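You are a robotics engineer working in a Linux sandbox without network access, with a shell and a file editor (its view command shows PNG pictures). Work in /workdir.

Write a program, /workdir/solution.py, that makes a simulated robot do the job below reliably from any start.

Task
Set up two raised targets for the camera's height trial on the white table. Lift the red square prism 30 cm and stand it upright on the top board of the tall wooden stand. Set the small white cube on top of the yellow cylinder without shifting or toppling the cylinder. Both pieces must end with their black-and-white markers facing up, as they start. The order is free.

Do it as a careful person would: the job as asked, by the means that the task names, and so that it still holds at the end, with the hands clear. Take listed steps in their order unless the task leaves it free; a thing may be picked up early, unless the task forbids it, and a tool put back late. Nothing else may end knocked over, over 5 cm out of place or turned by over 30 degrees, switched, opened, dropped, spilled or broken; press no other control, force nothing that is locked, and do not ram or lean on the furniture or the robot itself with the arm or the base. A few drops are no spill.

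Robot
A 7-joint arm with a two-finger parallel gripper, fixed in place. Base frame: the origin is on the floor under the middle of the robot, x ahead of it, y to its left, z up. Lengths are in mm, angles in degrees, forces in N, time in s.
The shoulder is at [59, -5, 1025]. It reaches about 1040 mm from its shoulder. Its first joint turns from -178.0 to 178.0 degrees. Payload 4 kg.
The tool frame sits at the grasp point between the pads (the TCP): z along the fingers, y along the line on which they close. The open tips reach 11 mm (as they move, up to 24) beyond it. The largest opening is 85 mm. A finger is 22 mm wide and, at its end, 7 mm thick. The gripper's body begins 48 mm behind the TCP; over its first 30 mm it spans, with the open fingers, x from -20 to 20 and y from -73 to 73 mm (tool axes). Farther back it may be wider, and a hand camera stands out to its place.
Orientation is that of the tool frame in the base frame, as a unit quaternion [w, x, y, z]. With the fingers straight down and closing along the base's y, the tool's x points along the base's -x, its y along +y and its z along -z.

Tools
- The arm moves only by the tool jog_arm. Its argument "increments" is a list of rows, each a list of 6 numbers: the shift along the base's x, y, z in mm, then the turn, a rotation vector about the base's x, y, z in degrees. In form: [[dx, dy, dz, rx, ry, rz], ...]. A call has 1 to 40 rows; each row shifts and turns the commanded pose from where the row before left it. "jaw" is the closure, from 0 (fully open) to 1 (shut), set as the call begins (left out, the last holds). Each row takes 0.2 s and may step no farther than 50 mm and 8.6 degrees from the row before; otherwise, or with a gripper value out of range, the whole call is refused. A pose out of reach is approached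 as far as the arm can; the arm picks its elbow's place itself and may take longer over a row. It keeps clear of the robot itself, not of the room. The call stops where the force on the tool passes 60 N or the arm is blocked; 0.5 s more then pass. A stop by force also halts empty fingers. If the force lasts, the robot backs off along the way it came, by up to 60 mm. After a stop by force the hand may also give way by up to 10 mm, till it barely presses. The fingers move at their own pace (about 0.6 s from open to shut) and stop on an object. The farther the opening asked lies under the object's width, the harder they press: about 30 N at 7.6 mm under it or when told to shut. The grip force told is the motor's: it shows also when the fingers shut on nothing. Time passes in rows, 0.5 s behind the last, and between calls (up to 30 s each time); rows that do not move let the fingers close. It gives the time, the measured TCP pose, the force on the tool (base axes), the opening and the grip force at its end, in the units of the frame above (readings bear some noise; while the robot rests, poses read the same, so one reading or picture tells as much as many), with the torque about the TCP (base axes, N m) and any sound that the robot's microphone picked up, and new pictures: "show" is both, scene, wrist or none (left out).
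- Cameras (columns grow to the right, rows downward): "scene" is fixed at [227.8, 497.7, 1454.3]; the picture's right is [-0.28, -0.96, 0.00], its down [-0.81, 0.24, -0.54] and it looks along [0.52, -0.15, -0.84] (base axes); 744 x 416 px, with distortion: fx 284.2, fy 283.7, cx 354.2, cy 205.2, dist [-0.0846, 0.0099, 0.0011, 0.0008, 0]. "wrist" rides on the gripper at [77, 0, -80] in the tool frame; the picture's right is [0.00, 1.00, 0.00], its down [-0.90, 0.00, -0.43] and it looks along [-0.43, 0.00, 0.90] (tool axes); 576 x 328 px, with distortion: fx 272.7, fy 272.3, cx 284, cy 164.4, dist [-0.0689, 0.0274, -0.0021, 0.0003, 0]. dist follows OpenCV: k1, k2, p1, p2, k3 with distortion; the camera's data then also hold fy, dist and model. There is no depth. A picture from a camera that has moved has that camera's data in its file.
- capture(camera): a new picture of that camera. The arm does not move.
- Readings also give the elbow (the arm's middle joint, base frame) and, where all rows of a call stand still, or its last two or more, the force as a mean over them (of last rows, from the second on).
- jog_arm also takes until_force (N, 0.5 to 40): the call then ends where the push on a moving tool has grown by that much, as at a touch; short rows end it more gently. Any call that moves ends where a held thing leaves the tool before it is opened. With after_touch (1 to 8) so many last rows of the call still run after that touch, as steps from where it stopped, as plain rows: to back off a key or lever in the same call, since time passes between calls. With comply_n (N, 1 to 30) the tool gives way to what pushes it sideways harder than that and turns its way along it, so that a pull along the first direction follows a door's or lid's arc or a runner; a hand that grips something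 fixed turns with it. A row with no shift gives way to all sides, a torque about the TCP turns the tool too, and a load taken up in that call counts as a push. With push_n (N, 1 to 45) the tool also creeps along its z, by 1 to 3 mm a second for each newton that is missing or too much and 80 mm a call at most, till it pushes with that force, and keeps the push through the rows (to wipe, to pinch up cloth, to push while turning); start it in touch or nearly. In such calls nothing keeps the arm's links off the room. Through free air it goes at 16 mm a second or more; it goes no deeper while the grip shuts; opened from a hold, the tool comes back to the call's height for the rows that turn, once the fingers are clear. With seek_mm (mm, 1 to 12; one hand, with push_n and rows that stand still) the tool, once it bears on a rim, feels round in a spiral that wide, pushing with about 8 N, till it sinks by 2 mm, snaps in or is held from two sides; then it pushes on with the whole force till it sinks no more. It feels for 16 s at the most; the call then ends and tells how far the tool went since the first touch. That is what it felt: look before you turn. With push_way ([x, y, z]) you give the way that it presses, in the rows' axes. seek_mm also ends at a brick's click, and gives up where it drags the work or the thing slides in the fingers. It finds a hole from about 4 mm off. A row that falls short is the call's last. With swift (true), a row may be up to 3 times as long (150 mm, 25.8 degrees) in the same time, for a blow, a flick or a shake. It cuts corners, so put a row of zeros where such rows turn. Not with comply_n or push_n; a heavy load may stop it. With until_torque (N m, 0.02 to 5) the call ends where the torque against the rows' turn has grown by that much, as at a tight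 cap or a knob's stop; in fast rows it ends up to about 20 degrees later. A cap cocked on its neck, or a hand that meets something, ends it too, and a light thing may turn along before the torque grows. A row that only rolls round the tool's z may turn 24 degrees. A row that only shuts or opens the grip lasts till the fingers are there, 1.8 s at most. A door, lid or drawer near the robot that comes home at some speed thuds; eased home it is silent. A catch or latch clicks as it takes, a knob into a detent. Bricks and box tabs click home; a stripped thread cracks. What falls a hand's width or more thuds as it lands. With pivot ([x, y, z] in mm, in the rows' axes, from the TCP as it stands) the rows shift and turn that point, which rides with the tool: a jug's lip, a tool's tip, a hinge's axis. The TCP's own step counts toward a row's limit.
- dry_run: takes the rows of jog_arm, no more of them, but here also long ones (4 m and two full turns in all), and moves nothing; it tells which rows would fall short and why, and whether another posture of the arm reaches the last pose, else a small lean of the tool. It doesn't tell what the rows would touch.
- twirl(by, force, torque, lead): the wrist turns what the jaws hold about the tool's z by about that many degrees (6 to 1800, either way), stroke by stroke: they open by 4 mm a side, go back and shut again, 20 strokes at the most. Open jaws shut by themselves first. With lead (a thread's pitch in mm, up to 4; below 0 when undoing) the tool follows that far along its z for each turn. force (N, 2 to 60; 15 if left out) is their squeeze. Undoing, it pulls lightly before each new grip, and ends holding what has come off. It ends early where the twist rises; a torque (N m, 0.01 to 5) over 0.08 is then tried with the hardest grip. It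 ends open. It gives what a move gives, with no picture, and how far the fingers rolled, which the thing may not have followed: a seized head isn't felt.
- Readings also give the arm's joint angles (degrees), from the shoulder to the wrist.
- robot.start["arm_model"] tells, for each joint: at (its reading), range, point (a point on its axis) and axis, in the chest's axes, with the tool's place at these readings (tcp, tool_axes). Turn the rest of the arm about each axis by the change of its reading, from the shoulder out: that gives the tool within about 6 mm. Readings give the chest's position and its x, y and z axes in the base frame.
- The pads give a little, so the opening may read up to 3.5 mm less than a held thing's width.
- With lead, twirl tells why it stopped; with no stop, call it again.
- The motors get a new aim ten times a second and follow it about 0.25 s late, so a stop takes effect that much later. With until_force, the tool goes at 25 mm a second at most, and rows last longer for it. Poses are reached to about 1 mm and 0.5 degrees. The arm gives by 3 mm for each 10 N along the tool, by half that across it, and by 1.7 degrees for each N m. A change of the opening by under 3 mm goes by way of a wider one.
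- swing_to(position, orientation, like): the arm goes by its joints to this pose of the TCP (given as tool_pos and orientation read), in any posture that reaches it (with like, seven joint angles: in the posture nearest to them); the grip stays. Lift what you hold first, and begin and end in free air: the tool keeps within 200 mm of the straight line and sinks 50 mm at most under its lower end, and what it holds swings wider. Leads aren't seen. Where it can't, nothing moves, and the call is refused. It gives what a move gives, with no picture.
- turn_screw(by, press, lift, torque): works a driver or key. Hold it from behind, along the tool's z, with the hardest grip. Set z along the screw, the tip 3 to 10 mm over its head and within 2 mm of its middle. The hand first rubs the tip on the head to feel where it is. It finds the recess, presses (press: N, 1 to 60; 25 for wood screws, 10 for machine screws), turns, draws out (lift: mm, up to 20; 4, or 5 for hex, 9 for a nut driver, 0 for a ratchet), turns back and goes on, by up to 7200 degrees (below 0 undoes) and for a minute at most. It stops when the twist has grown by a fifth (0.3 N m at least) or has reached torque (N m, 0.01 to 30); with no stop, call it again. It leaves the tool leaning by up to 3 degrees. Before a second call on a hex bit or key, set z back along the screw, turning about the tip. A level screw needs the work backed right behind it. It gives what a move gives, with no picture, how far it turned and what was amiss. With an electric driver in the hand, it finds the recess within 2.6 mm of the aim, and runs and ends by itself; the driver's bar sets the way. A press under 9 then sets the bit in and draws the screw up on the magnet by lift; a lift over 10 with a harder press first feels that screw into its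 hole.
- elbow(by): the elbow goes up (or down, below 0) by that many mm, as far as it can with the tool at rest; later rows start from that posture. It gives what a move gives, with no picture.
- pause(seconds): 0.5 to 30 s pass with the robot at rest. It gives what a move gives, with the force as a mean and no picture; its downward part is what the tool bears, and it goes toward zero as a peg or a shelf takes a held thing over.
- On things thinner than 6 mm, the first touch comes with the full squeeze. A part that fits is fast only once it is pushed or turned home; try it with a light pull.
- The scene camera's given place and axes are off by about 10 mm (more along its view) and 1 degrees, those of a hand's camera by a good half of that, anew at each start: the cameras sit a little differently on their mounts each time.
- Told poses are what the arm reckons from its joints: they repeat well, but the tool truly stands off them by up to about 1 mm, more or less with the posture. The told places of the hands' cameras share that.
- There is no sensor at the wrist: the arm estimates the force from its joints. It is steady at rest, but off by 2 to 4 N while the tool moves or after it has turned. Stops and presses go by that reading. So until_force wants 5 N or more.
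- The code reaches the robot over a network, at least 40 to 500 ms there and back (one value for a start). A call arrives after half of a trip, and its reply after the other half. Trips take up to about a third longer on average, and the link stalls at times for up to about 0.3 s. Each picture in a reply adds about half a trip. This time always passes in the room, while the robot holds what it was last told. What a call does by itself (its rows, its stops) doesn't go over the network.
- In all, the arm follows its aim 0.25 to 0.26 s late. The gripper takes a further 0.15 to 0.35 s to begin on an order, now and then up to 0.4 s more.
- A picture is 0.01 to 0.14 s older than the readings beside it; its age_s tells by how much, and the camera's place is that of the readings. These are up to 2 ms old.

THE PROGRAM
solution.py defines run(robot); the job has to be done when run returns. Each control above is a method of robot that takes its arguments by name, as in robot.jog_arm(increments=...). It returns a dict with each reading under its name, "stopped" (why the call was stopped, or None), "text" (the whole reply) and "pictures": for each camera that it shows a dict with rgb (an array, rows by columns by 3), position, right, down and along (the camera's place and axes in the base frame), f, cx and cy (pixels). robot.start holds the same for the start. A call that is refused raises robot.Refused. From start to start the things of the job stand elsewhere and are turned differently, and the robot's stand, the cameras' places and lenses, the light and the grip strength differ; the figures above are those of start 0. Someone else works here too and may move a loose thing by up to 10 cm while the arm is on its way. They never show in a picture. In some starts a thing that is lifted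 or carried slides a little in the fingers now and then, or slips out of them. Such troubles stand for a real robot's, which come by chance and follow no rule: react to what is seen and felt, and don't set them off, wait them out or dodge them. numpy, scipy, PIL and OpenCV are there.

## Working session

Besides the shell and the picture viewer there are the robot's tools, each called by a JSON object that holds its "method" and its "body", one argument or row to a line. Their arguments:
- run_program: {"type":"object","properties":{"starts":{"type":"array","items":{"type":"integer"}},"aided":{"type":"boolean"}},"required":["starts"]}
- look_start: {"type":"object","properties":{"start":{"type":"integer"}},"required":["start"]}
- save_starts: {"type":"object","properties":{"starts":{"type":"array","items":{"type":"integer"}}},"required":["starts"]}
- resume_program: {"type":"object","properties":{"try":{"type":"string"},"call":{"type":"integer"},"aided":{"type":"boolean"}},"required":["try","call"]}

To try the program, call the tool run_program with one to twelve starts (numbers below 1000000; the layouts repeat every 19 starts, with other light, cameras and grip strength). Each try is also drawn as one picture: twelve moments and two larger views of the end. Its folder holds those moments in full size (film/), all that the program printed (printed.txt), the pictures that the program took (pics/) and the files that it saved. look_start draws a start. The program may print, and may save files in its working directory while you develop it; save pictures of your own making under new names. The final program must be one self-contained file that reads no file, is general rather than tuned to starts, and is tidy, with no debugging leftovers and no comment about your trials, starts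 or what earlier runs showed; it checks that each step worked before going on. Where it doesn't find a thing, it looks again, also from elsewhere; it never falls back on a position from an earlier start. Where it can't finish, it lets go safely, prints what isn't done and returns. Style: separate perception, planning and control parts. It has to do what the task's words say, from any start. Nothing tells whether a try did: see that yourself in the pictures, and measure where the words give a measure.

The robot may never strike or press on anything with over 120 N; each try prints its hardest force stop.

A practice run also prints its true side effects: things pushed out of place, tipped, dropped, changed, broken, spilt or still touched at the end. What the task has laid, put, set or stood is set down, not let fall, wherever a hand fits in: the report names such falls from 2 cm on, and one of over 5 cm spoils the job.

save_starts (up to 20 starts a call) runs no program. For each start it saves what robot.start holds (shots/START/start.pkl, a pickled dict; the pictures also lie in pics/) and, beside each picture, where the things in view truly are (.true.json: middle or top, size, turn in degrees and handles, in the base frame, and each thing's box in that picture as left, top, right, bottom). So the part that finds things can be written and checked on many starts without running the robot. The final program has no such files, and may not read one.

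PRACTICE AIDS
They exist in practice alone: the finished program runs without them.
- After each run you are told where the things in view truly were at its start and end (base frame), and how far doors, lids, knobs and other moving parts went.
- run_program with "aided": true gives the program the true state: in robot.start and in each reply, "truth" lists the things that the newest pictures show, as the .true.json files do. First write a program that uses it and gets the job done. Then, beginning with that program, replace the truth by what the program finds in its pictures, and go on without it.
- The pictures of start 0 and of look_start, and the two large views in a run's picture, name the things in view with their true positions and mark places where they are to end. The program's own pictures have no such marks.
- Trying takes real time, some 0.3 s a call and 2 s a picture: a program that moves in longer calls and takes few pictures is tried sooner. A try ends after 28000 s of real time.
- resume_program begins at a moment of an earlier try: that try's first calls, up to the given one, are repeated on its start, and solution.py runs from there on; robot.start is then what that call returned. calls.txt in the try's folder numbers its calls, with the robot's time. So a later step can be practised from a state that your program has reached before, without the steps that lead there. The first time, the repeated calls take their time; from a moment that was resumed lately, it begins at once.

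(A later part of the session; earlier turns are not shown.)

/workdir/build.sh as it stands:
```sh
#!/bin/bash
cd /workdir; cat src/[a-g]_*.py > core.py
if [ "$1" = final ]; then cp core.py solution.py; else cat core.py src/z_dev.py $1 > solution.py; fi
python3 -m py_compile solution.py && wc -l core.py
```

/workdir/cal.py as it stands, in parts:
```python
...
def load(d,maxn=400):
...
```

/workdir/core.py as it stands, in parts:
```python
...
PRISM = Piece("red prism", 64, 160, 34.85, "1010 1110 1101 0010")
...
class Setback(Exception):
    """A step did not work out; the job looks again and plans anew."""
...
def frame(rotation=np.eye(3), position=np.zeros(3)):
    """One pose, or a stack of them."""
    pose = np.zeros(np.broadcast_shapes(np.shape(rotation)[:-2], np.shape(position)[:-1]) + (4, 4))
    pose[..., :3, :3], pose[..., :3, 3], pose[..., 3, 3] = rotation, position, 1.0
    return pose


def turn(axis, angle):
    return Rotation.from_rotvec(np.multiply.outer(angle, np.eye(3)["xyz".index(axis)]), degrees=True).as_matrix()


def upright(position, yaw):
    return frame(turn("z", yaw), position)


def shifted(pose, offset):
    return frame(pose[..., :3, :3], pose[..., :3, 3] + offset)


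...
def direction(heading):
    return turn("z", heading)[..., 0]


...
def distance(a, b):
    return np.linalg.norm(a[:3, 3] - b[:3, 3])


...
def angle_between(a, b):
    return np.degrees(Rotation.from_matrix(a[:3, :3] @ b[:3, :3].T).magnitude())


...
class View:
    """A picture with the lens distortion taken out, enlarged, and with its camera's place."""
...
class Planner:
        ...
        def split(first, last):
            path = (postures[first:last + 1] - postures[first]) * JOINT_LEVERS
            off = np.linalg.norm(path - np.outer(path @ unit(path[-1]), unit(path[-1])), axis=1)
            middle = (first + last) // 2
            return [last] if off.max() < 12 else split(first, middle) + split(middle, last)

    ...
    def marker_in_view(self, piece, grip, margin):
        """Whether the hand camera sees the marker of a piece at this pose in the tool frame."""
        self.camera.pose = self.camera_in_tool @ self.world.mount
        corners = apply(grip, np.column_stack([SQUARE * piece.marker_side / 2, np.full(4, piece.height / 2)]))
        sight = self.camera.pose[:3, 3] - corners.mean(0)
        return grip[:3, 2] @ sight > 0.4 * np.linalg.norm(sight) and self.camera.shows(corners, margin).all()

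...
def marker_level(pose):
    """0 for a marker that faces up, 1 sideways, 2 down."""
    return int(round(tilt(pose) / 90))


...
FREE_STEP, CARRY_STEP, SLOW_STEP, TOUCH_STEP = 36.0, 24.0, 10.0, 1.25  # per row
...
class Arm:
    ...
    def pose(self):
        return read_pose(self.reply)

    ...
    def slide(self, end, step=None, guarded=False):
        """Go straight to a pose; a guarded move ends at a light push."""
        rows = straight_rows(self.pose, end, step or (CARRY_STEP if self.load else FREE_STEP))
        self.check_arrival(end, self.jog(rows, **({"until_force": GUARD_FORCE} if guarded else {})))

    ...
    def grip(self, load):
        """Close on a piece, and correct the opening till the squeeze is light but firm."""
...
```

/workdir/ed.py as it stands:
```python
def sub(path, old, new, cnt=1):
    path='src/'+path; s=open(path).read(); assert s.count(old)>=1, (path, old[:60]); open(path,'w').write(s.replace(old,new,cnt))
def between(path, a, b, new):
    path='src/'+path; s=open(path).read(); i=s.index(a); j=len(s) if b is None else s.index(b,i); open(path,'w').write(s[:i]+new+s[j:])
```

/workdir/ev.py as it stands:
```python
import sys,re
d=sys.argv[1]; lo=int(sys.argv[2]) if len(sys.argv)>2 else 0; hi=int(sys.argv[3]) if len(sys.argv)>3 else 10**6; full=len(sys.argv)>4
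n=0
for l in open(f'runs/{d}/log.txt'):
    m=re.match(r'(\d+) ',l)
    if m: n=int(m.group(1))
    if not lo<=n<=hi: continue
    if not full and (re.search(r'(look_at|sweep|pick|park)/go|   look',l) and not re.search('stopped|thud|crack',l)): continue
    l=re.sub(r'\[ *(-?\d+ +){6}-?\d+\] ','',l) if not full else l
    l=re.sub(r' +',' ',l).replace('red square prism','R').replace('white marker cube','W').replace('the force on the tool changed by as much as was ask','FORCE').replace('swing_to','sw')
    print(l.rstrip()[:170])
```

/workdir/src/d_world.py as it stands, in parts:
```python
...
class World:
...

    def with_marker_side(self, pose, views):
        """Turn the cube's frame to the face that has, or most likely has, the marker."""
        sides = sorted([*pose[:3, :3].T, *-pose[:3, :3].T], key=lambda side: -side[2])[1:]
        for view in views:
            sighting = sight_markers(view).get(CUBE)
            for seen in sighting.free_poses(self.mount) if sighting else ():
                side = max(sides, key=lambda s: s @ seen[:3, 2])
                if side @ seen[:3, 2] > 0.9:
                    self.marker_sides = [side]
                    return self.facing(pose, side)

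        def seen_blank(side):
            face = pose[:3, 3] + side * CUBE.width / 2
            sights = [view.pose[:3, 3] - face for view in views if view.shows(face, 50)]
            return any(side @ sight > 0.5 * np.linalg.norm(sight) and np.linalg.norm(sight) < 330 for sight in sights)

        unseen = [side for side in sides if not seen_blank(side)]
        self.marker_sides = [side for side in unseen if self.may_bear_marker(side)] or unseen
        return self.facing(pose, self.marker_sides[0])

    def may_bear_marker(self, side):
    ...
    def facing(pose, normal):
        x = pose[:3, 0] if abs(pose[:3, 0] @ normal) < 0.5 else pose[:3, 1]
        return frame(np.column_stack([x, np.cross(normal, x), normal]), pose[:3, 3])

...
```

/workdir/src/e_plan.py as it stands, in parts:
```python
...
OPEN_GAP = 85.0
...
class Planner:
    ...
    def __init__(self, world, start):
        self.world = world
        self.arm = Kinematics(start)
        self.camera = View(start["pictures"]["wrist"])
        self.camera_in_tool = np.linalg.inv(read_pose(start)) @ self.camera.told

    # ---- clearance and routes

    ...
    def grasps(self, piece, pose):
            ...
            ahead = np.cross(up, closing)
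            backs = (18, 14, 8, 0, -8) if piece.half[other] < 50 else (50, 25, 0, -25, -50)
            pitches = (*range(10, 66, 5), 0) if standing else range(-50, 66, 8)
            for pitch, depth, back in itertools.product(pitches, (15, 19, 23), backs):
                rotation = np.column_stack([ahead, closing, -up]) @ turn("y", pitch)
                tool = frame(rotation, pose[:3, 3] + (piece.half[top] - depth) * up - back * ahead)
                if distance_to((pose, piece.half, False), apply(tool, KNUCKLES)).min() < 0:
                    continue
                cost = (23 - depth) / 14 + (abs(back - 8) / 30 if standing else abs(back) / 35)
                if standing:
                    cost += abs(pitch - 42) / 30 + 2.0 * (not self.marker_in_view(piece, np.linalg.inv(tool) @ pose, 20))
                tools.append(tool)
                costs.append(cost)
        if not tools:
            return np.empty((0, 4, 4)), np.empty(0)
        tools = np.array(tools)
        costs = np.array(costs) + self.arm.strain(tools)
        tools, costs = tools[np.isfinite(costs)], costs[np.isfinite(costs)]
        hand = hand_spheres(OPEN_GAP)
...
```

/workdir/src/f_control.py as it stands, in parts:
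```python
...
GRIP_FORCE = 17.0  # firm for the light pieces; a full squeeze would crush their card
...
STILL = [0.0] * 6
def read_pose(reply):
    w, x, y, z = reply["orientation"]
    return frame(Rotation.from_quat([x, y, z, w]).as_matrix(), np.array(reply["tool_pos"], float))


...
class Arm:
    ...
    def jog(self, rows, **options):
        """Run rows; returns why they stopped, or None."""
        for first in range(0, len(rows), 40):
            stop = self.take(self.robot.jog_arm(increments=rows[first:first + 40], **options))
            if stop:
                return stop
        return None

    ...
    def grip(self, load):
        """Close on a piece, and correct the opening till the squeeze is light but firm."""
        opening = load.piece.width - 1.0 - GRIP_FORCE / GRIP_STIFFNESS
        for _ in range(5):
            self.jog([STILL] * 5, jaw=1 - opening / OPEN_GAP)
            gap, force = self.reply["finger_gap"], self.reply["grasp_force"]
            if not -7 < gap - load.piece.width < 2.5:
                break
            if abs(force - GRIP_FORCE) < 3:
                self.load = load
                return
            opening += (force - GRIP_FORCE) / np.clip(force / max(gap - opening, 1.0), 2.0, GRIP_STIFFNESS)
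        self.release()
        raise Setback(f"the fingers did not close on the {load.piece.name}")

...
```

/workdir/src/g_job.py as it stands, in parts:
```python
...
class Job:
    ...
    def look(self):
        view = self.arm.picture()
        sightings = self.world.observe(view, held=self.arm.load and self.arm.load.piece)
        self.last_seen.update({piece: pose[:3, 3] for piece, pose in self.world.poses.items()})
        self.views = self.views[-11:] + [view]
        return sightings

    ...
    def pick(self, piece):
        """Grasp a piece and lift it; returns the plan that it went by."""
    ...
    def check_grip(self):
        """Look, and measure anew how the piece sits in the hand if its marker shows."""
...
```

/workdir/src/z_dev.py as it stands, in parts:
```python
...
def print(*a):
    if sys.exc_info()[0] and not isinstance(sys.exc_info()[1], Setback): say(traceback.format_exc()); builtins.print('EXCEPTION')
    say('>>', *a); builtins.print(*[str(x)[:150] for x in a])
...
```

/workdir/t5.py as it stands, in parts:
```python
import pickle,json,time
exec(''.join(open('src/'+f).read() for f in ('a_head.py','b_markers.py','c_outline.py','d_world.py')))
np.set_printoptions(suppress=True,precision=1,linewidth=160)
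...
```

```bash
cd /workdir && cat src/b_markers.py src/z_dev.py flip.py; ls runs; ls runs/013_start0 runs/013_start0/pics | head -40; python3 ev.py 013_start0 385 402
```

```text
# ======================================================================================
# Perception
# ======================================================================================

DENT = 0.1  # share by which a knock may leave a card piece narrower
WHITE_BLEED = 0.4  # pixels by which blur lets a marker's white rim eat into its black square


class View:
    """A picture with the lens distortion taken out, enlarged, and with its camera's place."""

    ZOOM = 2.0

    def __init__(self, picture):
        rgb = np.asarray(picture["rgb"])
        lens = np.array([[picture["f"], 0, picture["cx"]],
                         [0, picture.get("fy", picture["f"]), picture["cy"]], [0, 0, 1.0]])
        self.size = (int(rgb.shape[1] * self.ZOOM * 1.08), int(rgb.shape[0] * self.ZOOM * 1.08))
        self.f = picture["f"] * self.ZOOM
        self.centre = np.array([picture["cx"], picture["cy"]]) * self.ZOOM * 1.08
        self.lens = np.array([[self.f, 0, self.centre[0]], [0, self.f, self.centre[1]], [0, 0, 1.0]])
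        dist = np.array(picture.get("dist", np.zeros(5)), float)
        u, v = cv2.initUndistortRectifyMap(lens, dist, None, self.lens, self.size, cv2.CV_32FC1)
        self.rgb = cv2.remap(rgb, u, v, cv2.INTER_CUBIC, borderMode=cv2.BORDER_REPLICATE)
        self.grey = cv2.cvtColor(self.rgb, cv2.COLOR_RGB2GRAY)
        self.valid = (u >= 0) & (v >= 0) & (u <= rgb.shape[1] - 1) & (v <= rgb.shape[0] - 1)
        axes = np.column_stack([picture["right"], picture["down"], picture["along"]])
        self.told = frame(Rotation.from_matrix(axes).as_matrix(), picture["position"])
        self.pose = self.told

    def project(self, points):
        local = (points - self.pose[:3, 3]) @ self.pose[:3, :3]
        return local[..., :2] / np.maximum(local[..., 2:], 1.0) * self.f + self.centre

    def rays(self, pixels):
        """Viewing directions in the camera's own frame."""
        flat = (np.asarray(pixels, float) - self.centre) / self.f
        return np.column_stack([flat, np.ones(len(flat))])

    def on_plane(self, pixels, z):
        rays = self.rays(pixels) @ self.pose[:3, :3].T
        return self.pose[:3, 3] + rays * ((z - self.pose[2, 3]) / np.minimum(rays[:, 2:], -1e-3))

    def shows(self, points, margin=0.0):
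        """Whether the points lie in the picture, that many of the camera's pixels from its rim."""
        pixels = np.clip(self.project(points), 0, np.array(self.size) - 1).astype(int)
        return self.inset[pixels[..., 1], pixels[..., 0]] > margin * self.ZOOM

    @cached_property
    def inset(self):
        return cv2.distanceTransform(np.pad(np.uint8(self.valid[1:-1, 1:-1]), 1), cv2.DIST_L2, 3)

    @cached_property
    def layers(self):
        """Colour masks and the log of the brightness, all not-a-number outside the picture."""
        log = np.log(cv2.GaussianBlur(self.rgb, (0, 0), 1.2).astype(np.float32) + 3)
        warm, yellow = log[..., 0] - log[..., 1], log[..., 1] - log[..., 2]
        bright = self.grey >= np.percentile(self.grey, 70)
        white = bright & (np.abs(warm) < 0.2) & (np.abs(yellow) < 0.22)
        white = white if white.any() else bright
        warm, yellow = warm - np.median(warm[white]), yellow - np.median(yellow[white])
        light = log.mean(2) - np.median(log.mean(2)[white])
        layers = {"wood": (yellow > 0.17) & (warm > 0.22 * yellow) & (warm < 0.85 * yellow) & (light > -1.5),
                  "red": (warm > 0.45) & (yellow < 0.6 * warm) & (light > -2.2),
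                  "cream": (yellow > 0.05) & (yellow < 0.24) & (warm < 0.03) & (light > -0.5),
                  "white": (np.abs(yellow) < 0.11) & (np.abs(warm) < 0.11) & (light > -0.3),
                  "light": light}
        return {name: np.where(self.valid, cv2.GaussianBlur(np.float32(layer), (0, 0), 1.2), np.nan)
                for name, layer in layers.items()}


def sample(image, pixels):
    """Bilinear reading of an image at pixels of shape (rows, columns, 2)."""
    pixels = pixels.astype(np.float32)
    return cv2.remap(image, pixels[..., 0], pixels[..., 1], cv2.INTER_LINEAR, borderMode=cv2.BORDER_REPLICATE)


def dark_quads(grey):
    """Clockwise corners of the dark four-sided patches of a picture."""
    quads = []
    for window in (21, 61, 201):
        dark = cv2.adaptiveThreshold(grey, 1, cv2.ADAPTIVE_THRESH_MEAN_C, cv2.THRESH_BINARY_INV, window, 12)
        for contour in cv2.findContours(dark, cv2.RETR_LIST, cv2.CHAIN_APPROX_SIMPLE)[0]:
            area = cv2.contourArea(contour)
            if not 200 < area < 0.3 * grey.size:
                continue
            hull = cv2.convexHull(contour)
            quad = cv2.approxPolyDP(hull, 0.05 * cv2.arcLength(hull, True), True)
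            if len(quad) == 4 and area > 0.7 * cv2.contourArea(hull):
                quad = quad[:, 0].astype(np.float32)
                quads.append(quad if cv2.contourArea(quad, True) > 0 else quad[::-1].copy())
    return quads


def on_marker(corners, cells):
    """Pixels of points given in marker cells, where the black square spans 0 to 6."""
    homography = cv2.getPerspectiveTransform(np.float32([[0, 0], [6, 0], [6, 6], [0, 6]]), np.float32(corners))
    return cv2.perspectiveTransform(cells.astype(np.float32), homography)


def sharpen_corners(grey, corners):
    """Corners as the crossings of lines fitted to the black square's outer edges."""
    along, across = np.linspace(0.8, 5.2, 14), np.linspace(-0.55, 0.55, 23)
    strip = np.stack(np.meshgrid(along, across, indexing="ij"), -1)
    lines = []
    for side in range(4):
        pixels = on_marker(np.roll(corners, -side, 0), strip)
        fall = np.maximum(-np.diff(sample(grey, pixels), axis=1), 0) ** 2 + 1e-6
        edge = ((pixels[:, 1:] + pixels[:, :-1]) / 2 * fall[..., None]).sum(1) / fall.sum(1)[:, None]
        outward = pixels[:, 0] - pixels[:, -1]
        edge += outward / (np.linalg.norm(outward, axis=1, keepdims=True) + 1e-6) * WHITE_BLEED
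        dx, dy, x, y = cv2.fitLine(np.float32(edge), cv2.DIST_HUBER, 0.3, 0.01, 0.01).ravel()
        lines.append(np.cross([x, y, 1.0], [x + dx, y + dy, 1.0]))
    crossings = np.cross(np.roll(lines, 1, 0), lines)
    return crossings[:, :2] / np.where(np.abs(crossings[:, 2:]) < 1e-6, 1e-6, crossings[:, 2:])


def read_marker(grey, corners):
    """(likeness, piece, corners in the marker's own order) of the best fitting code."""
    centres = np.arange(6) + 0.5
    cells = sample(grey, on_marker(corners, np.stack(np.meshgrid(centres, centres), -1)))
    cells = (cells - cells.mean()) / (cells.std() + 1.0)
    readings = []
    for piece in PIECES:
        code = np.pad([[float(bit) for bit in row] for row in piece.marker_code.split()], 1)
        code = (code - code.mean()) / code.std()
        for quarter in range(4):
            readings.append(((np.rot90(cells, quarter) * code).mean(), piece, np.roll(corners, -quarter, 0)))
    return max(readings, key=lambda reading: reading[0])


def find_markers(view):
    """The corner pixels of each piece's marker that is wholly in the picture."""
    grey = view.grey.astype(np.float32)
    best = {}
    for corners in dark_quads(view.grey):
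        if read_marker(grey, corners)[0] < 0.5:
            continue
        for _ in range(3):
            corners = sharpen_corners(grey, corners)
        inside = (corners > 3).all() and (corners < np.array(view.size) - 4).all()
        if not inside or not view.valid[corners[:, 1].astype(int), corners[:, 0].astype(int)].all():
            continue
        likeness, piece, corners = read_marker(grey, corners)
        if likeness > best.get(piece, (0.86,))[0]:
            best[piece] = likeness, corners
    return {piece: corners for piece, (_, corners) in best.items()}


@dataclass
class Sighting:
    """One marker in one picture."""
    piece: Piece
    rays: np.ndarray
    told: np.ndarray
    pixels: float

    def as_level(self, mount, z=None, dent=0.0):
        """(middle, yaw, misfit in pixels) if the marker is level, at height z or as its size tells.

        With a dent, one side of the marker may be short by that share.
        """
        camera = self.told @ mount
        rays = self.rays @ camera[:3, :3].T
        flat = (rays[:, 0] + 1j * rays[:, 1]) / np.maximum(-rays[:, 2], 1e-3)
        model = (SQUARE[:, 0] + 1j * SQUARE[:, 1]) * self.piece.marker_side / 2
        scale = np.vdot(model, flat) / np.vdot(model, model)
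        oblong = np.clip((np.vdot(model.conj(), flat) / np.vdot(model, flat)).real, -dent / 2, dent / 2)
        misfit = np.abs(flat - flat.mean() - scale * (model + oblong * model.conj())).mean() / abs(scale)
        drop = 1 / (abs(scale) * (1 + abs(oblong))) if z is None else camera[2, 3] - z
        middle = camera[:3, 3] + drop * np.array([flat.mean().real, flat.mean().imag, -1.0])
        return middle, np.degrees(np.angle(scale)), misfit * self.pixels / self.piece.marker_side

    def is_level(self, mount, dent=0.0):
        return self.as_level(mount, dent=dent)[2] < 0.5 + 0.012 * self.pixels

    def free_poses(self, mount):
        """The two poses of the piece that the marker's outline allows, the better first."""
        model = np.column_stack([SQUARE * self.piece.marker_side / 2, np.zeros(4)])
        flat = np.ascontiguousarray(self.rays[:, :2])
        solutions = []
        for spin, place in zip(*cv2.solvePnPGeneric(model, flat, np.eye(3), None, flags=cv2.SOLVEPNP_IPPE)[1:3]):
            spin, place = cv2.solvePnPRefineLM(model, flat, np.eye(3), None, spin, place)
            error = np.linalg.norm(cv2.projectPoints(model, spin, place, np.eye(3), None)[0][:, 0] - flat)
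            marker = self.told @ mount @ frame(cv2.Rodrigues(spin)[0], place.ravel())
            solutions.append((error, marker @ frame(position=-UP * self.piece.height / 2)))
        return [pose for _, pose in sorted(solutions, key=lambda solution: solution[0])]

    def in_grip(self, mount, tool):
        """The held piece's pose in the tool frame. The pads align it, and squeeze the card a little."""
        camera = np.linalg.inv(self.told @ mount) @ tool
        free = np.linalg.inv(tool) @ self.free_poses(mount)[0]
        across = np.arange(2) == np.argmax(np.abs(free[1, :2]))
        side = free[:3, :2] @ across
        aligned = Rotation.align_vectors([[0, np.sign(side[1]), 0]], [side])[0].as_matrix() @ free[:3, :3]

        def marker(x):
            return frame(turn("y", x[3]) @ aligned, x[:3])

        def misfit(x):
            corners = SQUARE * self.piece.marker_side / 2 * np.where(across, x[4], 1.0)
            seen = apply(camera @ marker(x), np.column_stack([corners, np.zeros(4)]))
            return np.append((seen[:, :2] / seen[:, 2:] - self.rays[:, :2]) * 1000, (x[4] - 0.985) * 60)

        guess = [*(free[:3, 3] + free[:3, 2] * self.piece.height / 2), 0, 0.985]
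        best = least_squares(misfit, guess, x_scale=[1, 1, 1, 1, 0.01]).x
        return marker(best) @ frame(position=-UP * self.piece.height / 2)


def sight_markers(view):
    sightings = {}
    for piece, corners in find_markers(view).items():
        pixels = np.sqrt(cv2.contourArea(np.float32(corners))) / view.ZOOM
        sightings[piece] = Sighting(piece, view.rays(corners), view.told, pixels)
    return sightings




# ---------------- development wrapper
import pickle, time, traceback, builtins, sys
_run = run
_LOG = []
def say(*a): _LOG.append(' '.join(map(str, a)))
def print(*a):
    if sys.exc_info()[0] and not isinstance(sys.exc_info()[1], Setback): say(traceback.format_exc()); builtins.print('EXCEPTION')
    say('>>', *a); builtins.print(*[str(x)[:150] for x in a])
class _Spy:
    def __init__(self, robot):
        self._r = robot; self.start = robot.start; self.Refused = robot.Refused; self.log = [('start', {}, robot.start)]; self.last = {}
        self.n = 0
    def __getattr__(self, name):
        def call(**k):
            r = getattr(self._r, name)(**k); self.n += 1
            self.log.append((name, k, r))
            if name == 'dry_run':
                if 'fall short' in r['text']: say(self.n, '  dry:', r['text'][:200].replace('\n', ' '))
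                return r
            f = sys._getframe(1); names = []
            while f:
                if isinstance(f.f_locals.get('self'), Job): names.append(f.f_code.co_name)
                f = f.f_back
            if 'tool_pos' in r and name != 'capture':
                say(self.n, r['clock'], '' if name == 'jog_arm' else name, '/'.join(names[:2][::-1]), np.round(r['tool_pos'], 1), np.round(tool_angles(read_pose(r))), np.round(r['joint angles']).astype(int), r['finger_gap'], r['grasp_force'], r['wrist_force'], (r['stopped'] or '')[:70], r.get('heard', ''))
            if r.get('heard'): builtins.print('HEARD', self.n, r['heard'])
            for t in r.get('truth', []):
                c = np.array(t.get('centre', t.get('top'))); key = t['name']
                if key in self.last and (np.linalg.norm(c - self.last[key]) > 1.8): say('      TRUTH', key, c, t.get('yaw'), t.get('tilt'))
                if key not in self.last or np.linalg.norm(c - self.last[key]) > 1.8: self.last[key] = c
            return r
        return call
def run(robot):
    np.set_printoptions(suppress=True, precision=1, linewidth=200)
    spy = _Spy(robot)
    _look = Job.look
    def look(self):
        s = _look(self); w = self.world
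        say(spy.n, '   look', {p.name[0]: (w.poses[p][:3, 3].round(1).tolist(), round(float(tilt(w.poses[p]))), round(float(x.pixels))) for p, x in s.items() if p in w.poses}, 'tab', w.table and round(w.table, 1), None if w.stand is None else w.stand[:2, 3])
        return s
    Job.look = look
    try:
        if 'DEV' in globals(): DEV(spy)
        else: _run(spy)
    except Exception: print(traceback.format_exc()[-140:]); say(traceback.format_exc()); print('CRASH')
    finally:
        Job.look = _look
        print('cpu', round(time.process_time())); pickle.dump(spy.log, open('log.pkl', 'wb')); open('log.txt', 'w').write('\n'.join(_LOG) + '\n')

def DEV(robot):
    """Lay the cube on its side or head by a toss, then let the job go on."""
    state = {'left': 1}; _ft = Job.find_target
    def ft(self, piece):
        if piece is CUBE and state['left']:
            state['left'] = 0; builtins.print('TEST TOSS')
            h, p, _ = tool_angles(self.arm.pose); k = int(abs(self.arm.pose[0, 3] * 10)) % 3
            pose = self.arm.pose @ self.arm.load.grip
            self.place(self.plan.table_task(CUBE, 1, pose))
            if k:
                self.locate(CUBE); tasks = self.plan.tasks
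                self.plan.tasks = lambda piece, pose: [self.plan.table_task(CUBE, 2, pose)]
                try: pick = self.pick(CUBE)
                finally: self.plan.tasks = tasks
                self.place(pick.task, pick.place)
            self.world.marker_sides = []; self.world.poses[CUBE] = upright(self.world.poses[CUBE][:3, 3], 0)
            raise Setback('TEST laid the cube at level %d' % (1 + (k > 0)))
        return _ft(self, piece)
    Job.find_target = ft
    try: _run(robot)
    finally: Job.find_target = _ft
002_start0
003_start0
004_start0
004_start1
004_start2
004_start4
005_start2
006_start10
006_start14
006_start18
006_start2
007_start0
007_start2
007_start4
008_start2
009_start14
009_start2
010_start1
010_start2
010_start3
010_start5
010_start6
010_start7
010_start8
010_start9
011_start11
011_start12
011_start13
011_start3
012_start10
012_start14
012_start15
012_start16
012_start17
012_start18
013_start0
013_start13
013_start4
013_start6
013_start8
runs/013_start0:
calls.txt
film
film.png
log.pkl
log.txt
pics
printed.txt
solution.py

runs/013_start0/pics:
000_scene.json
000_scene.png
000_wrist.json
000_wrist.png
001_scene.json
001_scene.png
009_wrist.json
009_wrist.png
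014_wrist.json
014_wrist.png
017_wrist.json
017_wrist.png
022_wrist.json
022_wrist.png
027_wrist.json
027_wrist.png
036_wrist.json
036_wrist.png
040_wrist.json
040_wrist.png
049_wrist.json
049_wrist.png
052_wrist.json
052_wrist.png
057_wrist.json
057_wrist.png
065_wrist.json
065_wrist.png
068_wrist.json
395 660.8 advance/pick [314. 446. 838.] [-133. -18. 0.] 85.2 0.0 [-0.8, 0.5, 0.3]
397 663.7 advance/pick [296. 428.4 915.2] [-133. -18. -0.] 85.2 0.1 [1.0, 2.2, -2.2]
>> Setback: the white cube is no longer where it was.
```

```bash
cd /workdir && cat ev.py; grep -n "" runs/013_start0/log.txt | sed -n '/^[0-9]*:38[0-9] /,/^[0-9]*:40[0-2] /p' | cut -c1-220 | head -50; ls runs/013_start0/pics | grep -E "^39[0-9]"
```

```text
import sys,re
d=sys.argv[1]; lo=int(sys.argv[2]) if len(sys.argv)>2 else 0; hi=int(sys.argv[3]) if len(sys.argv)>3 else 10**6; full=len(sys.argv)>4
n=0
for l in open(f'runs/{d}/log.txt'):
    m=re.match(r'(\d+) ',l)
    if m: n=int(m.group(1))
    if not lo<=n<=hi: continue
    if not full and (re.search(r'(look_at|sweep|pick|park)/go|   look',l) and not re.search('stopped|thud|crack',l)): continue
    l=re.sub(r'\[ *(-?\d+ +){6}-?\d+\] ','',l) if not full else l
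    l=re.sub(r' +',' ',l).replace('red square prism','R').replace('white marker cube','W').replace('the force on the tool changed by as much as was ask','FORCE').replace('swing_to','sw')
    print(l.rstrip()[:170])
437:380 629.9 swing_to look_at/go [351.5 414.3 931.7] [-23. -15.  -0.] [ 47  36   1  80 -15  71 -64] 85.2 0.0 [3.2, -0.5, -2.7]  
438:381 631.4 swing_to look_at/go [348.6 424.7 931. ] [-43. -25.   0.] [ 41  35   0  86 -28  65 -70] 85.2 0.0 [1.3, 0.1, -3.5]  
439:382    look {} tab 801.7 [641.7 347.9]
440:383 637.8 swing_to pick/go [342.2 425.7 929.2] [-10. -24.   0.] [ 44  42  -2  71 -19  82 -50] 85.2 0.0 [2.2, -0.9, -3.2]  
441:384 639.9 swing_to pick/go [335.4 426.1 926.8] [ 24. -23.   0.] [ 50  48  -2  59  -9  93 -26] 85.2 0.0 [1.3, 0.4, -3.0]  
442:385 641.2 swing_to pick/go [332.2 426.1 926.8] [ 40. -23.   0.] [ 53  49  -1  57  -5  96 -14] 85.2 0.0 [2.8, 0.0, -2.3]  
443:386 642.8 swing_to pick/go [329.3 425.6 925.2] [ 57. -22.   0.] [57 49 -1 57  0 96 -1] 85.2 0.1 [2.2, 0.6, -3.7]  
444:387 644.3 swing_to pick/go [325.4 426.1 923.9] [ 74. -22.   0.] [60 48 -1 59  6 94 12] 85.2 0.1 [1.1, -0.1, -1.1]  
445:388 645.8 swing_to pick/go [322.2 427.  923.5] [ 92. -22.   0.] [63 46 -2 63 11 90 25] 85.2 0.1 [0.4, -0.4, -1.0]  
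446:389 647.7 swing_to pick/go [316.  426.7 920.9] [125. -21.   0.] [68 40 -2 76 19 77 48] 85.2 0.0 [-0.3, -1.6, -0.5]  
447:390 649.9 swing_to pick/go [309.3 427.8 918.6] [160. -20.   0.] [72 32  1 90 22 60 76] 85.2 0.1 [-0.1, -1.9, -0.2]  
448:391 652.3 swing_to pick/go [303.  428.4 917.3] [-168.  -19.    0.] [ 71  26   1 102  22  44 107] 85.2 0.1 [-1.2, -1.7, 2.1]  
449:392 654.3 swing_to pick/go [300.3 427.7 915.6] [-151.  -18.    0.] [ 69  24   2 106  18  37 129] 85.2 0.1 [-1.4, -1.5, 2.7]  
450:393 656.4 swing_to pick/go [296.3 428.2 914.9] [-133.  -18.   -0.] [ 64  22   0 108  10  33 155] 85.2 0.2 [-3.1, -2.1, 3.8]  
451:394    look {} tab 801.7 [641.7 347.9]
452:395 660.8  advance/pick [314. 446. 838.] [-133.  -18.    0.] [ 64  33   1 109  12  22 153] 85.2 0.0 [-0.8, 0.5, 0.3]  
453:396    look {} tab 801.7 [641.7 347.9]
454:397 663.7  advance/pick [296.  428.4 915.2] [-133.  -18.   -0.] [ 64  22  -1 109  10  32 155] 85.2 0.1 [1.0, 2.2, -2.2]  
455:>> Setback: the white cube is no longer where it was.
456:398 665.5 swing_to look_at/go [293.6 422.  930.1] [-152.  -12.    0.] [ 66  24   1 101  10  46 136] 85.2 0.0 [0.6, 1.2, -2.1]  
457:399 667.3 swing_to look_at/go [291.1 415.9 947.4] [-173.   -6.    0.] [ 65  25   2  93   5  58 120] 85.2 0.2 [2.0, 0.5, -3.5]  
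458:400 668.9 swing_to look_at/go [288.7 409.6 963.9] [165.   1.  -0.] [ 62  26   2  89  -2  66 106] 85.2 0.0 [2.9, 0.9, -2.8]  
396_wrist.json
396_wrist.png
```

View /workdir/runs/013_start0/pics/396_wrist.png

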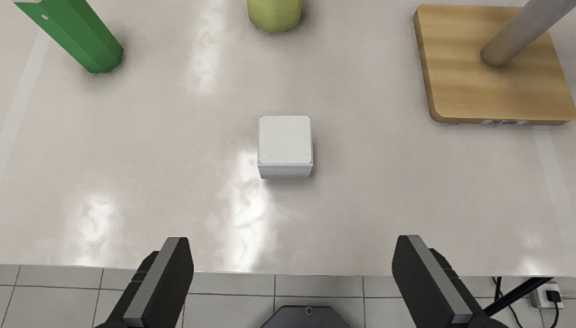

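```bash
cd /workdir && cat > lp.py <<'E'
import sys,pickle,numpy as np
from PIL import Image
L=pickle.load(open(f'runs/{sys.argv[1]}/log.pkl','rb'))
ims=[]
for n in map(int,sys.argv[2:]):
    name,k,r=L[n]; print(n,name,list(r.get('pictures',{})))
    for p in r.get('pictures',{}).values():
        if p.get('rgb') is not None: ims.append(np.asarray(p['rgb']))
cols=2; h=max(i.shape[0] for i in ims); w=max(i.shape[1] for i in ims)
M=np.zeros((h*((len(ims)+1)//2),w*cols,3),np.uint8)
for j,i in enumerate(ims): M[h*(j//2):h*(j//2)+i.shape[0], w*(j%2):w*(j%2)+i.shape[1]]=i
Image.fromarray(M).save('/tmp/a.png')
E
python3 lp.py 013_start0 394 396
```

```text
394 capture ['wrist']
396 capture ['wrist']
```

View /tmp/a.png

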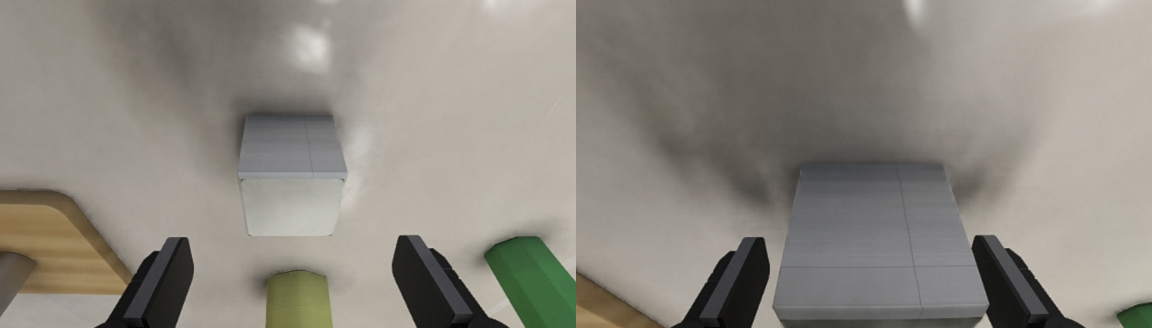

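```bash
cd /workdir && cat runs/013_start6/printed.txt | head -30; grep -n "did not close" -B12 runs/013_start6/log.txt | cut -c1-200 | head -40; echo; cat runs/013_start13/printed.txt | head -20;  grep -n "arm stopped" -B14 -A4 runs/013_start13/log.txt | cut -c1-220 | head -60
```

```text
TEST TOSS
Setback: TEST laid the cube at level 2.
Setback: the fingers did not close on the white cube.
Done: both pieces stand in their places, markers up.
cpu 66
397-359    look {'w': ([492.3, 255.5, 831.8], 90, 30)} tab 801.5 [666.2 -82.3]
398-360 583.0  pick/go [513.2 221.3 910.2] [-59. -26.   0.] [ 11  39  -1  82 -25  70 -60] 85.2 0.0 [2.9, -3.6, 1.1]  
399-361    look {'w': ([492.6, 256.2, 831.5], 90, 43)} tab 801.5 [666.2 -82.3]
400-362 587.1  advance/pick [494.9 249.4 838. ] [-59. -26.  -0.] [ 13  44  -2  89 -28  58 -57] 85.2 0.0 [-0.3, 2.2, -1.3]  
401-363    look {'w': ([492.6, 256.3, 831.3], 90, 83)} tab 801.5 [666.2 -82.3]
402-364 589.6  advance/pick [495.5 248.8 838.8] [-59. -26.  -0.] [ 13  44  -3  88 -28  59 -57] 58.9 20.6 [0.3, 0.7, -2.0]  
403-365 591.2  advance/pick [495.1 249.3 838.7] [-59. -26.  -0.] [ 13  44  -3  89 -28  58 -57] 59.2 13.9 [0.8, 0.0, 0.6]  
404-366 592.8  advance/pick [495.  249.4 838.8] [-59. -26.  -0.] [ 13  44  -3  89 -28  58 -57] 58.9 20.1 [-0.5, 1.1, -1.5]  
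405-367 594.4  advance/pick [495.1 249.4 838.7] [-59. -26.  -0.] [ 13  44  -2  89 -28  58 -57] 59.2 14.0 [-1.4, 1.5, 1.3]  
406-368 596.0  advance/pick [495.1 249.3 838.8] [-59. -26.  -0.] [ 13  44  -2  89 -28  58 -57] 58.9 20.2 [-1.2, 1.2, -0.8]  
407-369 597.2  advance/pick [495.2 249.6 837.7] [-59. -26.  -0.] [ 13  44  -2  89 -28  58 -57] 85.2 0.1 [-1.1, 2.0, 0.0]  
408-370 599.5  advance/pick [513.  221.1 911. ] [-59. -26.   0.] [ 11  39  -1  82 -26  70 -59] 85.2 0.1 [-1.9, 2.4, -0.9]  
409:>> Setback: the fingers did not close on the white cube.

TEST TOSS
Setback: the arm stopped (stopped in row 9: the force on the tool changed by as much as was asked; the commanded pose now lies on the row's line, as f
Done: both pieces stand in their places, markers up.
cpu 43
159-139    look {'w': ([252.7, 442.9, 831.3], 91, 30)} tab 801.6 [564.1 381.8]
160-140 248.4 swing_to pick/go [215.  493.  961.4] [125. -15.   0.] [79 40  1 67 10 84 44] 84.8 0.1 [0.4, 2.1, 0.6]  
161-141 249.9 swing_to pick/go [226.7 475.9 950.8] [125.  -5.   0.] [73 33  1 79  4 71 51] 84.8 0.0 [-0.5, 1.6, 1.5]  
162-142 251.4 swing_to pick/go [237.6 458.9 939.8] [125.   4.   0.] [66 29  0 89 -4 60 60] 84.8 0.1 [-0.2, 0.7, 2.6]  
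163-143 253.1 swing_to pick/go [249.2 443.1 928.7] [125.  14.   0.] [ 57  26  -2  98 -16  52  75] 84.8 0.0 [-1.0, 2.0, 0.4]  
164-      TRUTH white marker cube [324. 378. 830.] 36.0 90
165-144 255.1 swing_to pick/go [261.  426.2 918.1] [125.  25.  -0.] [ 48  26  -2 105 -32  48  97] 84.8 0.0 [-1.9, 2.4, 1.6]  
166-145 257.0 swing_to pick/go [272.5 409.4 906.7] [124.  34.  -0.] [ 40  28  -1 110 -47  49 118] 84.8 0.2 [-0.6, 0.7, 0.6]  
167-146 258.8 swing_to pick/go [284.  392.6 896.4] [125.  44.   0.] [ 30  33  -2 112 -57  54 136] 84.8 0.1 [-1.8, 0.7, 2.0]  
168-147 260.4 swing_to pick/go [295.6 376.1 886.2] [125.  54.  -0.] [ 23  40  -2 113 -63  62 149] 84.8 0.2 [-1.5, 2.1, 1.5]  
169-148    look {} tab 801.6 [564.1 381.8]
170-149 265.1  ft/pick [262.5 424.5 849.3] [125.  53.  -1.] [ 28  45  -6 114 -71  53 154] 84.8 0.1 [0.8, -1.7, -0.9] stopped in row 9: the force on the tool changed by as much as was aske 
171-      TRUTH white marker cube [319. 383. 830.] 32.0 90
172-150 267.2  ft/pick [296.3 375.2 886.4] [125.  54.  -1.] [ 21  40  -3 113 -62  61 150] 84.8 0.2 [-0.3, -1.9, 1.2]  
173:>> Setback: the arm stopped (stopped in row 9: the force on the tool changed by as much as was asked; the commanded pose now lies on the row's line, as far along as the tool got).
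174-151 268.9 swing_to look_at/go [276.8 372.3 925.3] [111.  49.  -0.] [ 25  26  -3 125 -72  50 142] 84.8 0.1 [1.4, 0.9, -2.0]  
175-152 270.2 swing_to look_at/go [267.2 370.3 944.1] [104.  47.  -0.] [ 27  19  -4 129 -74  45 135] 84.8 0.1 [1.0, -1.2, -0.1]  
176-153 271.8 swing_to look_at/go [257.4 368.4 963.2] [97. 43. -0.] [ 32  11  -4 132 -73  38 122] 84.8 0.0 [0.9, 0.3, -1.4]  
177-154 273.7 swing_to look_at/go [248.2 367.5 982.5] [90. 41. -0.] [ 36   5  -5 132 -67  32 104] 84.8 0.1 [1.9, -0.3, -1.1]  
```

```bash
cd /workdir && grep -n "TRUTH" runs/013_start13/log.txt | cut -c1-120 | head -40; python3 lp.py 013_start13 139 148
```

```text
36:      TRUTH red square prism [269. 416. 903.] -168.0 1
39:      TRUTH red square prism [268. 416. 925.] -168.0 0
41:      TRUTH red square prism [320. 402. 924.] 172.0 0
43:      TRUTH red square prism [347. 395. 924.] 162.0 0
45:      TRUTH red square prism [379. 386. 925.] 150.0 0
48:      TRUTH red square prism [ 378.  385. 1209.] 150.0 0
51:      TRUTH red square prism [ 564.  381. 1210.] 150.0 0
54:      TRUTH red square prism [ 564.  382. 1195.] 150.0 0
56:      TRUTH red square prism [ 563.  381. 1180.] 150.0 0
75:      TRUTH white marker cube [ 82. 484. 853.] 72.0 1
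78:      TRUTH white marker cube [181. 523. 854.] 42.0 1
80:      TRUTH white marker cube [232. 542. 854.] 27.0 0
82:      TRUTH white marker cube [291. 562. 854.] 10.0 0
85:      TRUTH white marker cube [ 291.  562. 1052.] 10.0 0
88:      TRUTH white marker cube [ 280.  534. 1007.] 16.0 22
90:      TRUTH white marker cube [269. 502. 960.] 23.0 46
92:      TRUTH white marker cube [260. 472. 920.] 29.0 67
94:      TRUTH white marker cube [253. 441. 878.] 36.0 90
96:      TRUTH white marker cube [252. 440. 862.] 36.0 90
100:      TRUTH white marker cube [252. 441. 846.] 36.0 90
102:      TRUTH white marker cube [252. 441. 830.] 36.0 90
164:      TRUTH white marker cube [324. 378. 830.] 36.0 90
171:      TRUTH white marker cube [319. 383. 830.] 32.0 90
227:      TRUTH white marker cube [320. 380. 830.] 33.0 90
229:      TRUTH white marker cube [319. 381. 853.] 33.0 90
232:      TRUTH white marker cube [319. 380. 875.] 32.0 90
234:      TRUTH white marker cube [282. 410. 872.] 36.0 68
236:      TRUTH white marker cube [242. 440. 870.] 40.0 46
238:      TRUTH white marker cube [225. 453. 871.] 42.0 37
240:      TRUTH white marker cube [203. 470. 872.] 44.0 24
242:      TRUTH white marker cube [179. 487. 874.] 47.0 12
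244:      TRUTH white marker cube [157. 503. 877.] 49.0 0
246:      TRUTH white marker cube [157. 502. 861.] 49.0 0
251:      TRUTH white marker cube [157. 503. 830.] 49.0 0
281:      TRUTH white marker cube [157. 503. 853.] 49.0 0
284:      TRUTH white marker cube [224. 534. 853.] 30.0 0
286:      TRUTH white marker cube [292. 562. 852.] 10.0 0
289:      TRUTH white marker cube [ 291.  561. 1052.] 10.0 0
292:      TRUTH white marker cube [ 410.  618. 1052.] 10.0 0
295:      TRUTH white marker cube [ 410.  617. 1037.] 10.0 1
139 capture ['wrist']
148 capture ['wrist']
```

View /tmp/a.png

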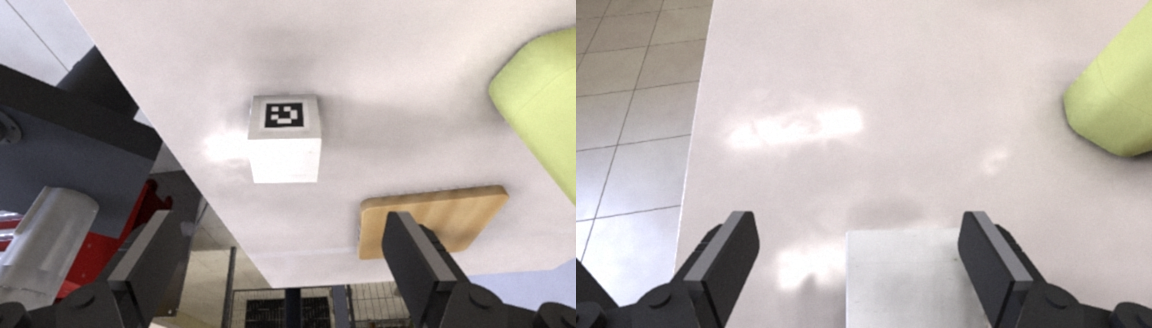

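```bash
cd /workdir && ./build.sh && cat > t13.py <<'E'
import pickle,glob,numpy as np,re
from core import *
rng=np.random.default_rng(0)
for d in sorted(glob.glob('runs/01[0-3]*')):
    L=pickle.load(open(d+'/log.pkl','rb')); lines=open(d+'/log.txt').read().split('\n')
    seen=0
    for n,(name,k,r) in enumerate(L):
        if name!='capture' or 'wrist' not in r['pictures']: continue
        prev=[l for l in lines if l.startswith(f'{n-1} ')]
        if not prev or 'pick/go' not in prev[0]: continue
        for t in r.get('truth',[]):
            if t['name'] in('white marker cube','red square prism') and (t.get('tilt') or 0)>45:
                v=View(r['pictures']['wrist']); c=np.array(t['centre'],float)
                if np.linalg.norm(c-v.pose[:3,3])>300: continue
                if t['name'][0]=='w':
                    P=upright(c,t['yaw']); fit=cube_fit
                    if t['tilt']<135: pass
                else:
                    fit=prism_fit; P=max([frame(turn('z',t['yaw']+y)@turn('y',90),c) for y in (0,90,180,270)],key=lambda p:fit(v,p[None],8.)[0])
                ang=rng.uniform(0,360,200); off=direction(ang)*rng.uniform(20,100,200)[:,None]
                bad=fit(v,shifted(P,off),8.)
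                seen+=1
                if seen<5: print(d[5:],n,t['name'][:5],t['tilt'],'true %.2f'%fit(v,P[None],8.)[0],'bad med %.2f p90 %.2f max %.2f'%(np.median(bad),np.percentile(bad,90),bad.max()))
E
python3 t13.py
```

```text
1760 core.py
010_start5 81 red s 90 true 0.64 bad med 0.00 p90 0.24 max 0.58
010_start5 187 red s 90 true 0.50 bad med 0.00 p90 0.21 max 0.32
010_start5 242 red s 90 true 0.65 bad med 0.00 p90 0.22 max 0.70
010_start5 298 red s 90 true 0.77 bad med 0.00 p90 0.17 max 0.51
010_start9 87 red s 90 true 0.18 bad med 0.05 p90 0.17 max 0.33
012_start16 115 red s 90 true 0.69 bad med 0.00 p90 0.14 max 0.59
012_start17 108 red s 90 true 0.95 bad med 0.00 p90 0.13 max 0.60
012_start17 164 red s 90 true 0.88 bad med 0.00 p90 0.19 max 0.45
012_start17 341 white 90 true 0.98 bad med 0.32 p90 0.50 max 0.65
012_start17 384 white 90 true 0.64 bad med 0.28 p90 0.51 max 0.72
012_start18 119 red s 90 true 0.91 bad med 0.00 p90 0.24 max 0.53
013_start0 129 red s 90 true 0.52 bad med 0.00 p90 0.31 max 0.71
013_start0 283 white 90 true 0.77 bad med 0.30 p90 0.43 max 0.66
013_start0 394 white 180 true 0.76 bad med 0.34 p90 0.54 max 0.80
013_start0 458 white 180 true 0.78 bad med 0.36 p90 0.57 max 0.78
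013_start13 148 white 90 true 0.29 bad med 0.08 p90 0.38 max 0.55
013_start13 201 white 90 true 0.81 bad med 0.31 p90 0.44 max 0.59
013_start4 175 white 90 true 0.84 bad med 0.30 p90 0.44 max 0.60
013_start4 271 white 180 true 0.78 bad med 0.27 p90 0.55 max 0.70
013_start4 344 white 90 true 0.59 bad med 0.28 p90 0.43 max 0.54
013_start6 177 white 90 true 0.76 bad med 0.29 p90 0.41 max 0.61
013_start6 283 white 180 true 0.77 bad med 0.20 p90 0.46 max 0.61
013_start6 361 white 90 true 0.69 bad med 0.25 p90 0.48 max 0.62
013_start6 419 white 90 true 0.78 bad med 0.28 p90 0.46 max 0.63
013_start8 164 white 90 true 0.87 bad med 0.29 p90 0.51 max 0.64
```

```bash
cd /workdir && cp -r src src_v3 && cat ed.py && python3 - <<'E'
from ed import *
between('g_job.py', '        ready = self.arm.pose\n        try:', '    def check_grip(self):', '''        ready = self.arm.pose
        try:
            self.arm.slide(grasp, SLOW_STEP, guarded=True)
            if marker_level(pose) == 0 and self.plan.marker_in_view(piece, pick.load.grip, 14):
                now = self.check_piece(piece, pose)
                if distance(now, pose) > 7 or angle_between(now, pose) > 6:
                    raise Setback(f"the {piece.name} is not between the fingers")
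            self.arm.grip(pick.load)
        except Setback:
            self.plan.failed_grasps.append(grasp)
            self.arm.slide(ready, SLOW_STEP)
            raise
        finally:
            self.world.handled.add(piece)
        self.arm.slide(shifted(grasp, pick.lift), SLOW_STEP)
        return pick

    def check_piece(self, piece, pose):
        """The pose of a piece as seen from here, where it was last known at this pose."""
        seen = piece in self.look()
        if not (seen if marker_level(pose) == 0 else self.world.confirm_fallen(piece, pose, self.views[-1], seen)):
            raise Setback(f"the {piece.name} is no longer where it was")
        return self.world.poses[piece]

''')
E
sed -n '/^        ready = self.arm.pose/,/def check_grip/p' src/g_job.py
```

```text
def sub(path, old, new, cnt=1):
    path='src/'+path; s=open(path).read(); assert s.count(old)>=1, (path, old[:60]); open(path,'w').write(s.replace(old,new,cnt))
def between(path, a, b, new):
    path='src/'+path; s=open(path).read(); i=s.index(a); j=len(s) if b is None else s.index(b,i); open(path,'w').write(s[:i]+new+s[j:])
        ready = self.arm.pose
        try:
            self.arm.slide(grasp, SLOW_STEP, guarded=True)
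            if marker_level(pose) == 0 and self.plan.marker_in_view(piece, pick.load.grip, 14):
                now = self.check_piece(piece, pose)
                if distance(now, pose) > 7 or angle_between(now, pose) > 6:
                    raise Setback(f"the {piece.name} is not between the fingers")
            self.arm.grip(pick.load)
        except Setback:
            self.plan.failed_grasps.append(grasp)
            self.arm.slide(ready, SLOW_STEP)
            raise
        finally:
            self.world.handled.add(piece)
        self.arm.slide(shifted(grasp, pick.lift), SLOW_STEP)
        return pick

    def check_piece(self, piece, pose):
        """The pose of a piece as seen from here, where it was last known at this pose."""
        seen = piece in self.look()
        if not (seen if marker_level(pose) == 0 else self.world.confirm_fallen(piece, pose, self.views[-1], seen)):
            raise Setback(f"the {piece.name} is no longer where it was")
        return self.world.poses[piece]

    def check_grip(self):
```

```bash
cd /workdir && python3 - <<'E'
from ed import *
sub('d_world.py','''    def with_marker_side(self, pose, views):''','''    def confirm_fallen(self, piece, pose, view, marker_seen):
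        """Whether a fallen piece still lies at this pose: by its marker if that shows, else by its outline."""
        if marker_seen:
            there = distance(self.poses[piece], pose) < piece.height / 4
        else:
            fit, least = (prism_fit, 0.15) if piece is PRISM else (cube_fit, 0.42)
            there = fit(view, pose[None], 8.0)[0] > least
        if there:
            self.poses[piece] = pose if piece is PRISM else self.with_marker_side(pose, [view])
        return there

    def with_marker_side(self, pose, views):''')
sub('d_world.py','''        return self.facing(pose, self.marker_sides[0])
''','''        return self.facing(pose, max(self.marker_sides, key=lambda side: (side @ pose[:3, 2] > 0.8, side[2])))
''')
sub('e_plan.py','''        self.camera_in_tool = np.linalg.inv(read_pose(start)) @ self.camera.told
''','''        self.camera_in_tool = np.linalg.inv(read_pose(start)) @ self.camera.told
        self.failed_grasps = []
''')
sub('e_plan.py','''                cost = (23 - depth) / 14 + (abs(back - 8) / 30 if standing else abs(back) / 35)
''','''                cost = (23 - depth) / 14 + (abs(back - 8) / 30 if standing else abs(back) / 35)
                cost += sum(distance(tool, old) < 30 and angle_between(tool, old) < 14 for old in self.failed_grasps)
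''')
sub('f_control.py','''        for _ in range(5):
            self.jog([STILL] * 5, jaw=1 - opening / OPEN_GAP)''','''        for tolerance in (3.0, 3.0, 4.0, 5.0, 5.0):
            self.jog([STILL] * 5, jaw=1 - opening / OPEN_GAP)''')
sub('f_control.py','''            if abs(force - GRIP_FORCE) < 3:''','''            if abs(force - GRIP_FORCE) < tolerance:''')
E
./build.sh flip.py; python3 gg.py 2>&1 | tail -30
```

```text
1768 core.py
```

{"method": "run_program", "body": {
  "starts": [0,13],
  "aided": true
}}

```text
start 0: the program ran to its end; ended at 461 s after 280 calls; force stops 0; side effects: none; picture: runs/014_start0/film.png
truly, at the start (base frame, mm): red square prism middle [337.0, 433.0, 880.0], turned 34.0 degrees; top of the tall wooden stand top [641.0, 349.0, 1100.0], turned -45.0 degrees; white marker cube middle [364.0, 694.0, 830.0], turned 30.0 degrees; yellow cylinder middle [477.0, 639.0, 896.0], turned 40.0 degrees; upper clamp knob middle [802.0, -111.0, 1109.0], turned to 0.0 degrees (shut 0.0, open 180.0)
truly, at the end (base frame, mm): red square prism middle [642.0, 348.0, 1180.0], turned -50.0 degrees; top of the tall wooden stand top [641.0, 349.0, 1100.0], turned -45.0 degrees; white marker cube middle [476.0, 640.0, 1022.0], turned 110.0 degrees; yellow cylinder middle [477.0, 639.0, 896.0], turned 40.0 degrees
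truly, parts that move: upper clamp knob turns from 0 (shut) to 180 (open) degrees: 0 at the start, 0 to 0 on the way, 0 at the end
Setback: the red prism left the fingers.
HEARD 98 thud
Setback: the white cube left the fingers.
TEST TOSS
Setback: TEST laid the cube at level 1.
HEARD 237 thud
Setback: the white cube left the fingers.
Done: both pieces stand in their places, markers up.
cpu 38

start 13: the program ran to its end; ended at 369 s after 214 calls; force stops 0; side effects: none; picture: runs/014_start13/film.png
truly, at the start (base frame, mm): red square prism middle [269.0, 415.0, 880.0], turned -168.0 degrees; top of the tall wooden stand top [566.0, 382.0, 1100.0], turned -45.0 degrees; white marker cube middle [83.0, 483.0, 830.0], turned 72.0 degrees; yellow cylinder middle [409.0, 617.0, 896.0], turned -9.0 degrees; upper clamp knob middle [731.0, -111.0, 1109.0], turned to 0.0 degrees (shut 0.0, open 180.0)
truly, at the end (base frame, mm): red square prism middle [565.0, 382.0, 1180.0], turned 150.0 degrees; top of the tall wooden stand top [566.0, 382.0, 1100.0], turned -45.0 degrees; white marker cube middle [409.0, 616.0, 1022.0], turned 10.0 degrees; yellow cylinder middle [409.0, 617.0, 896.0], turned -9.0 degrees
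truly, parts that move: upper clamp knob turns from 0 (shut) to 180 (open) degrees: 0 at the start, 0 to 0 on the way, 0 at the end
TEST TOSS
Setback: TEST laid the cube at level 1.
Done: both pieces stand in their places, markers up.
cpu 32
```

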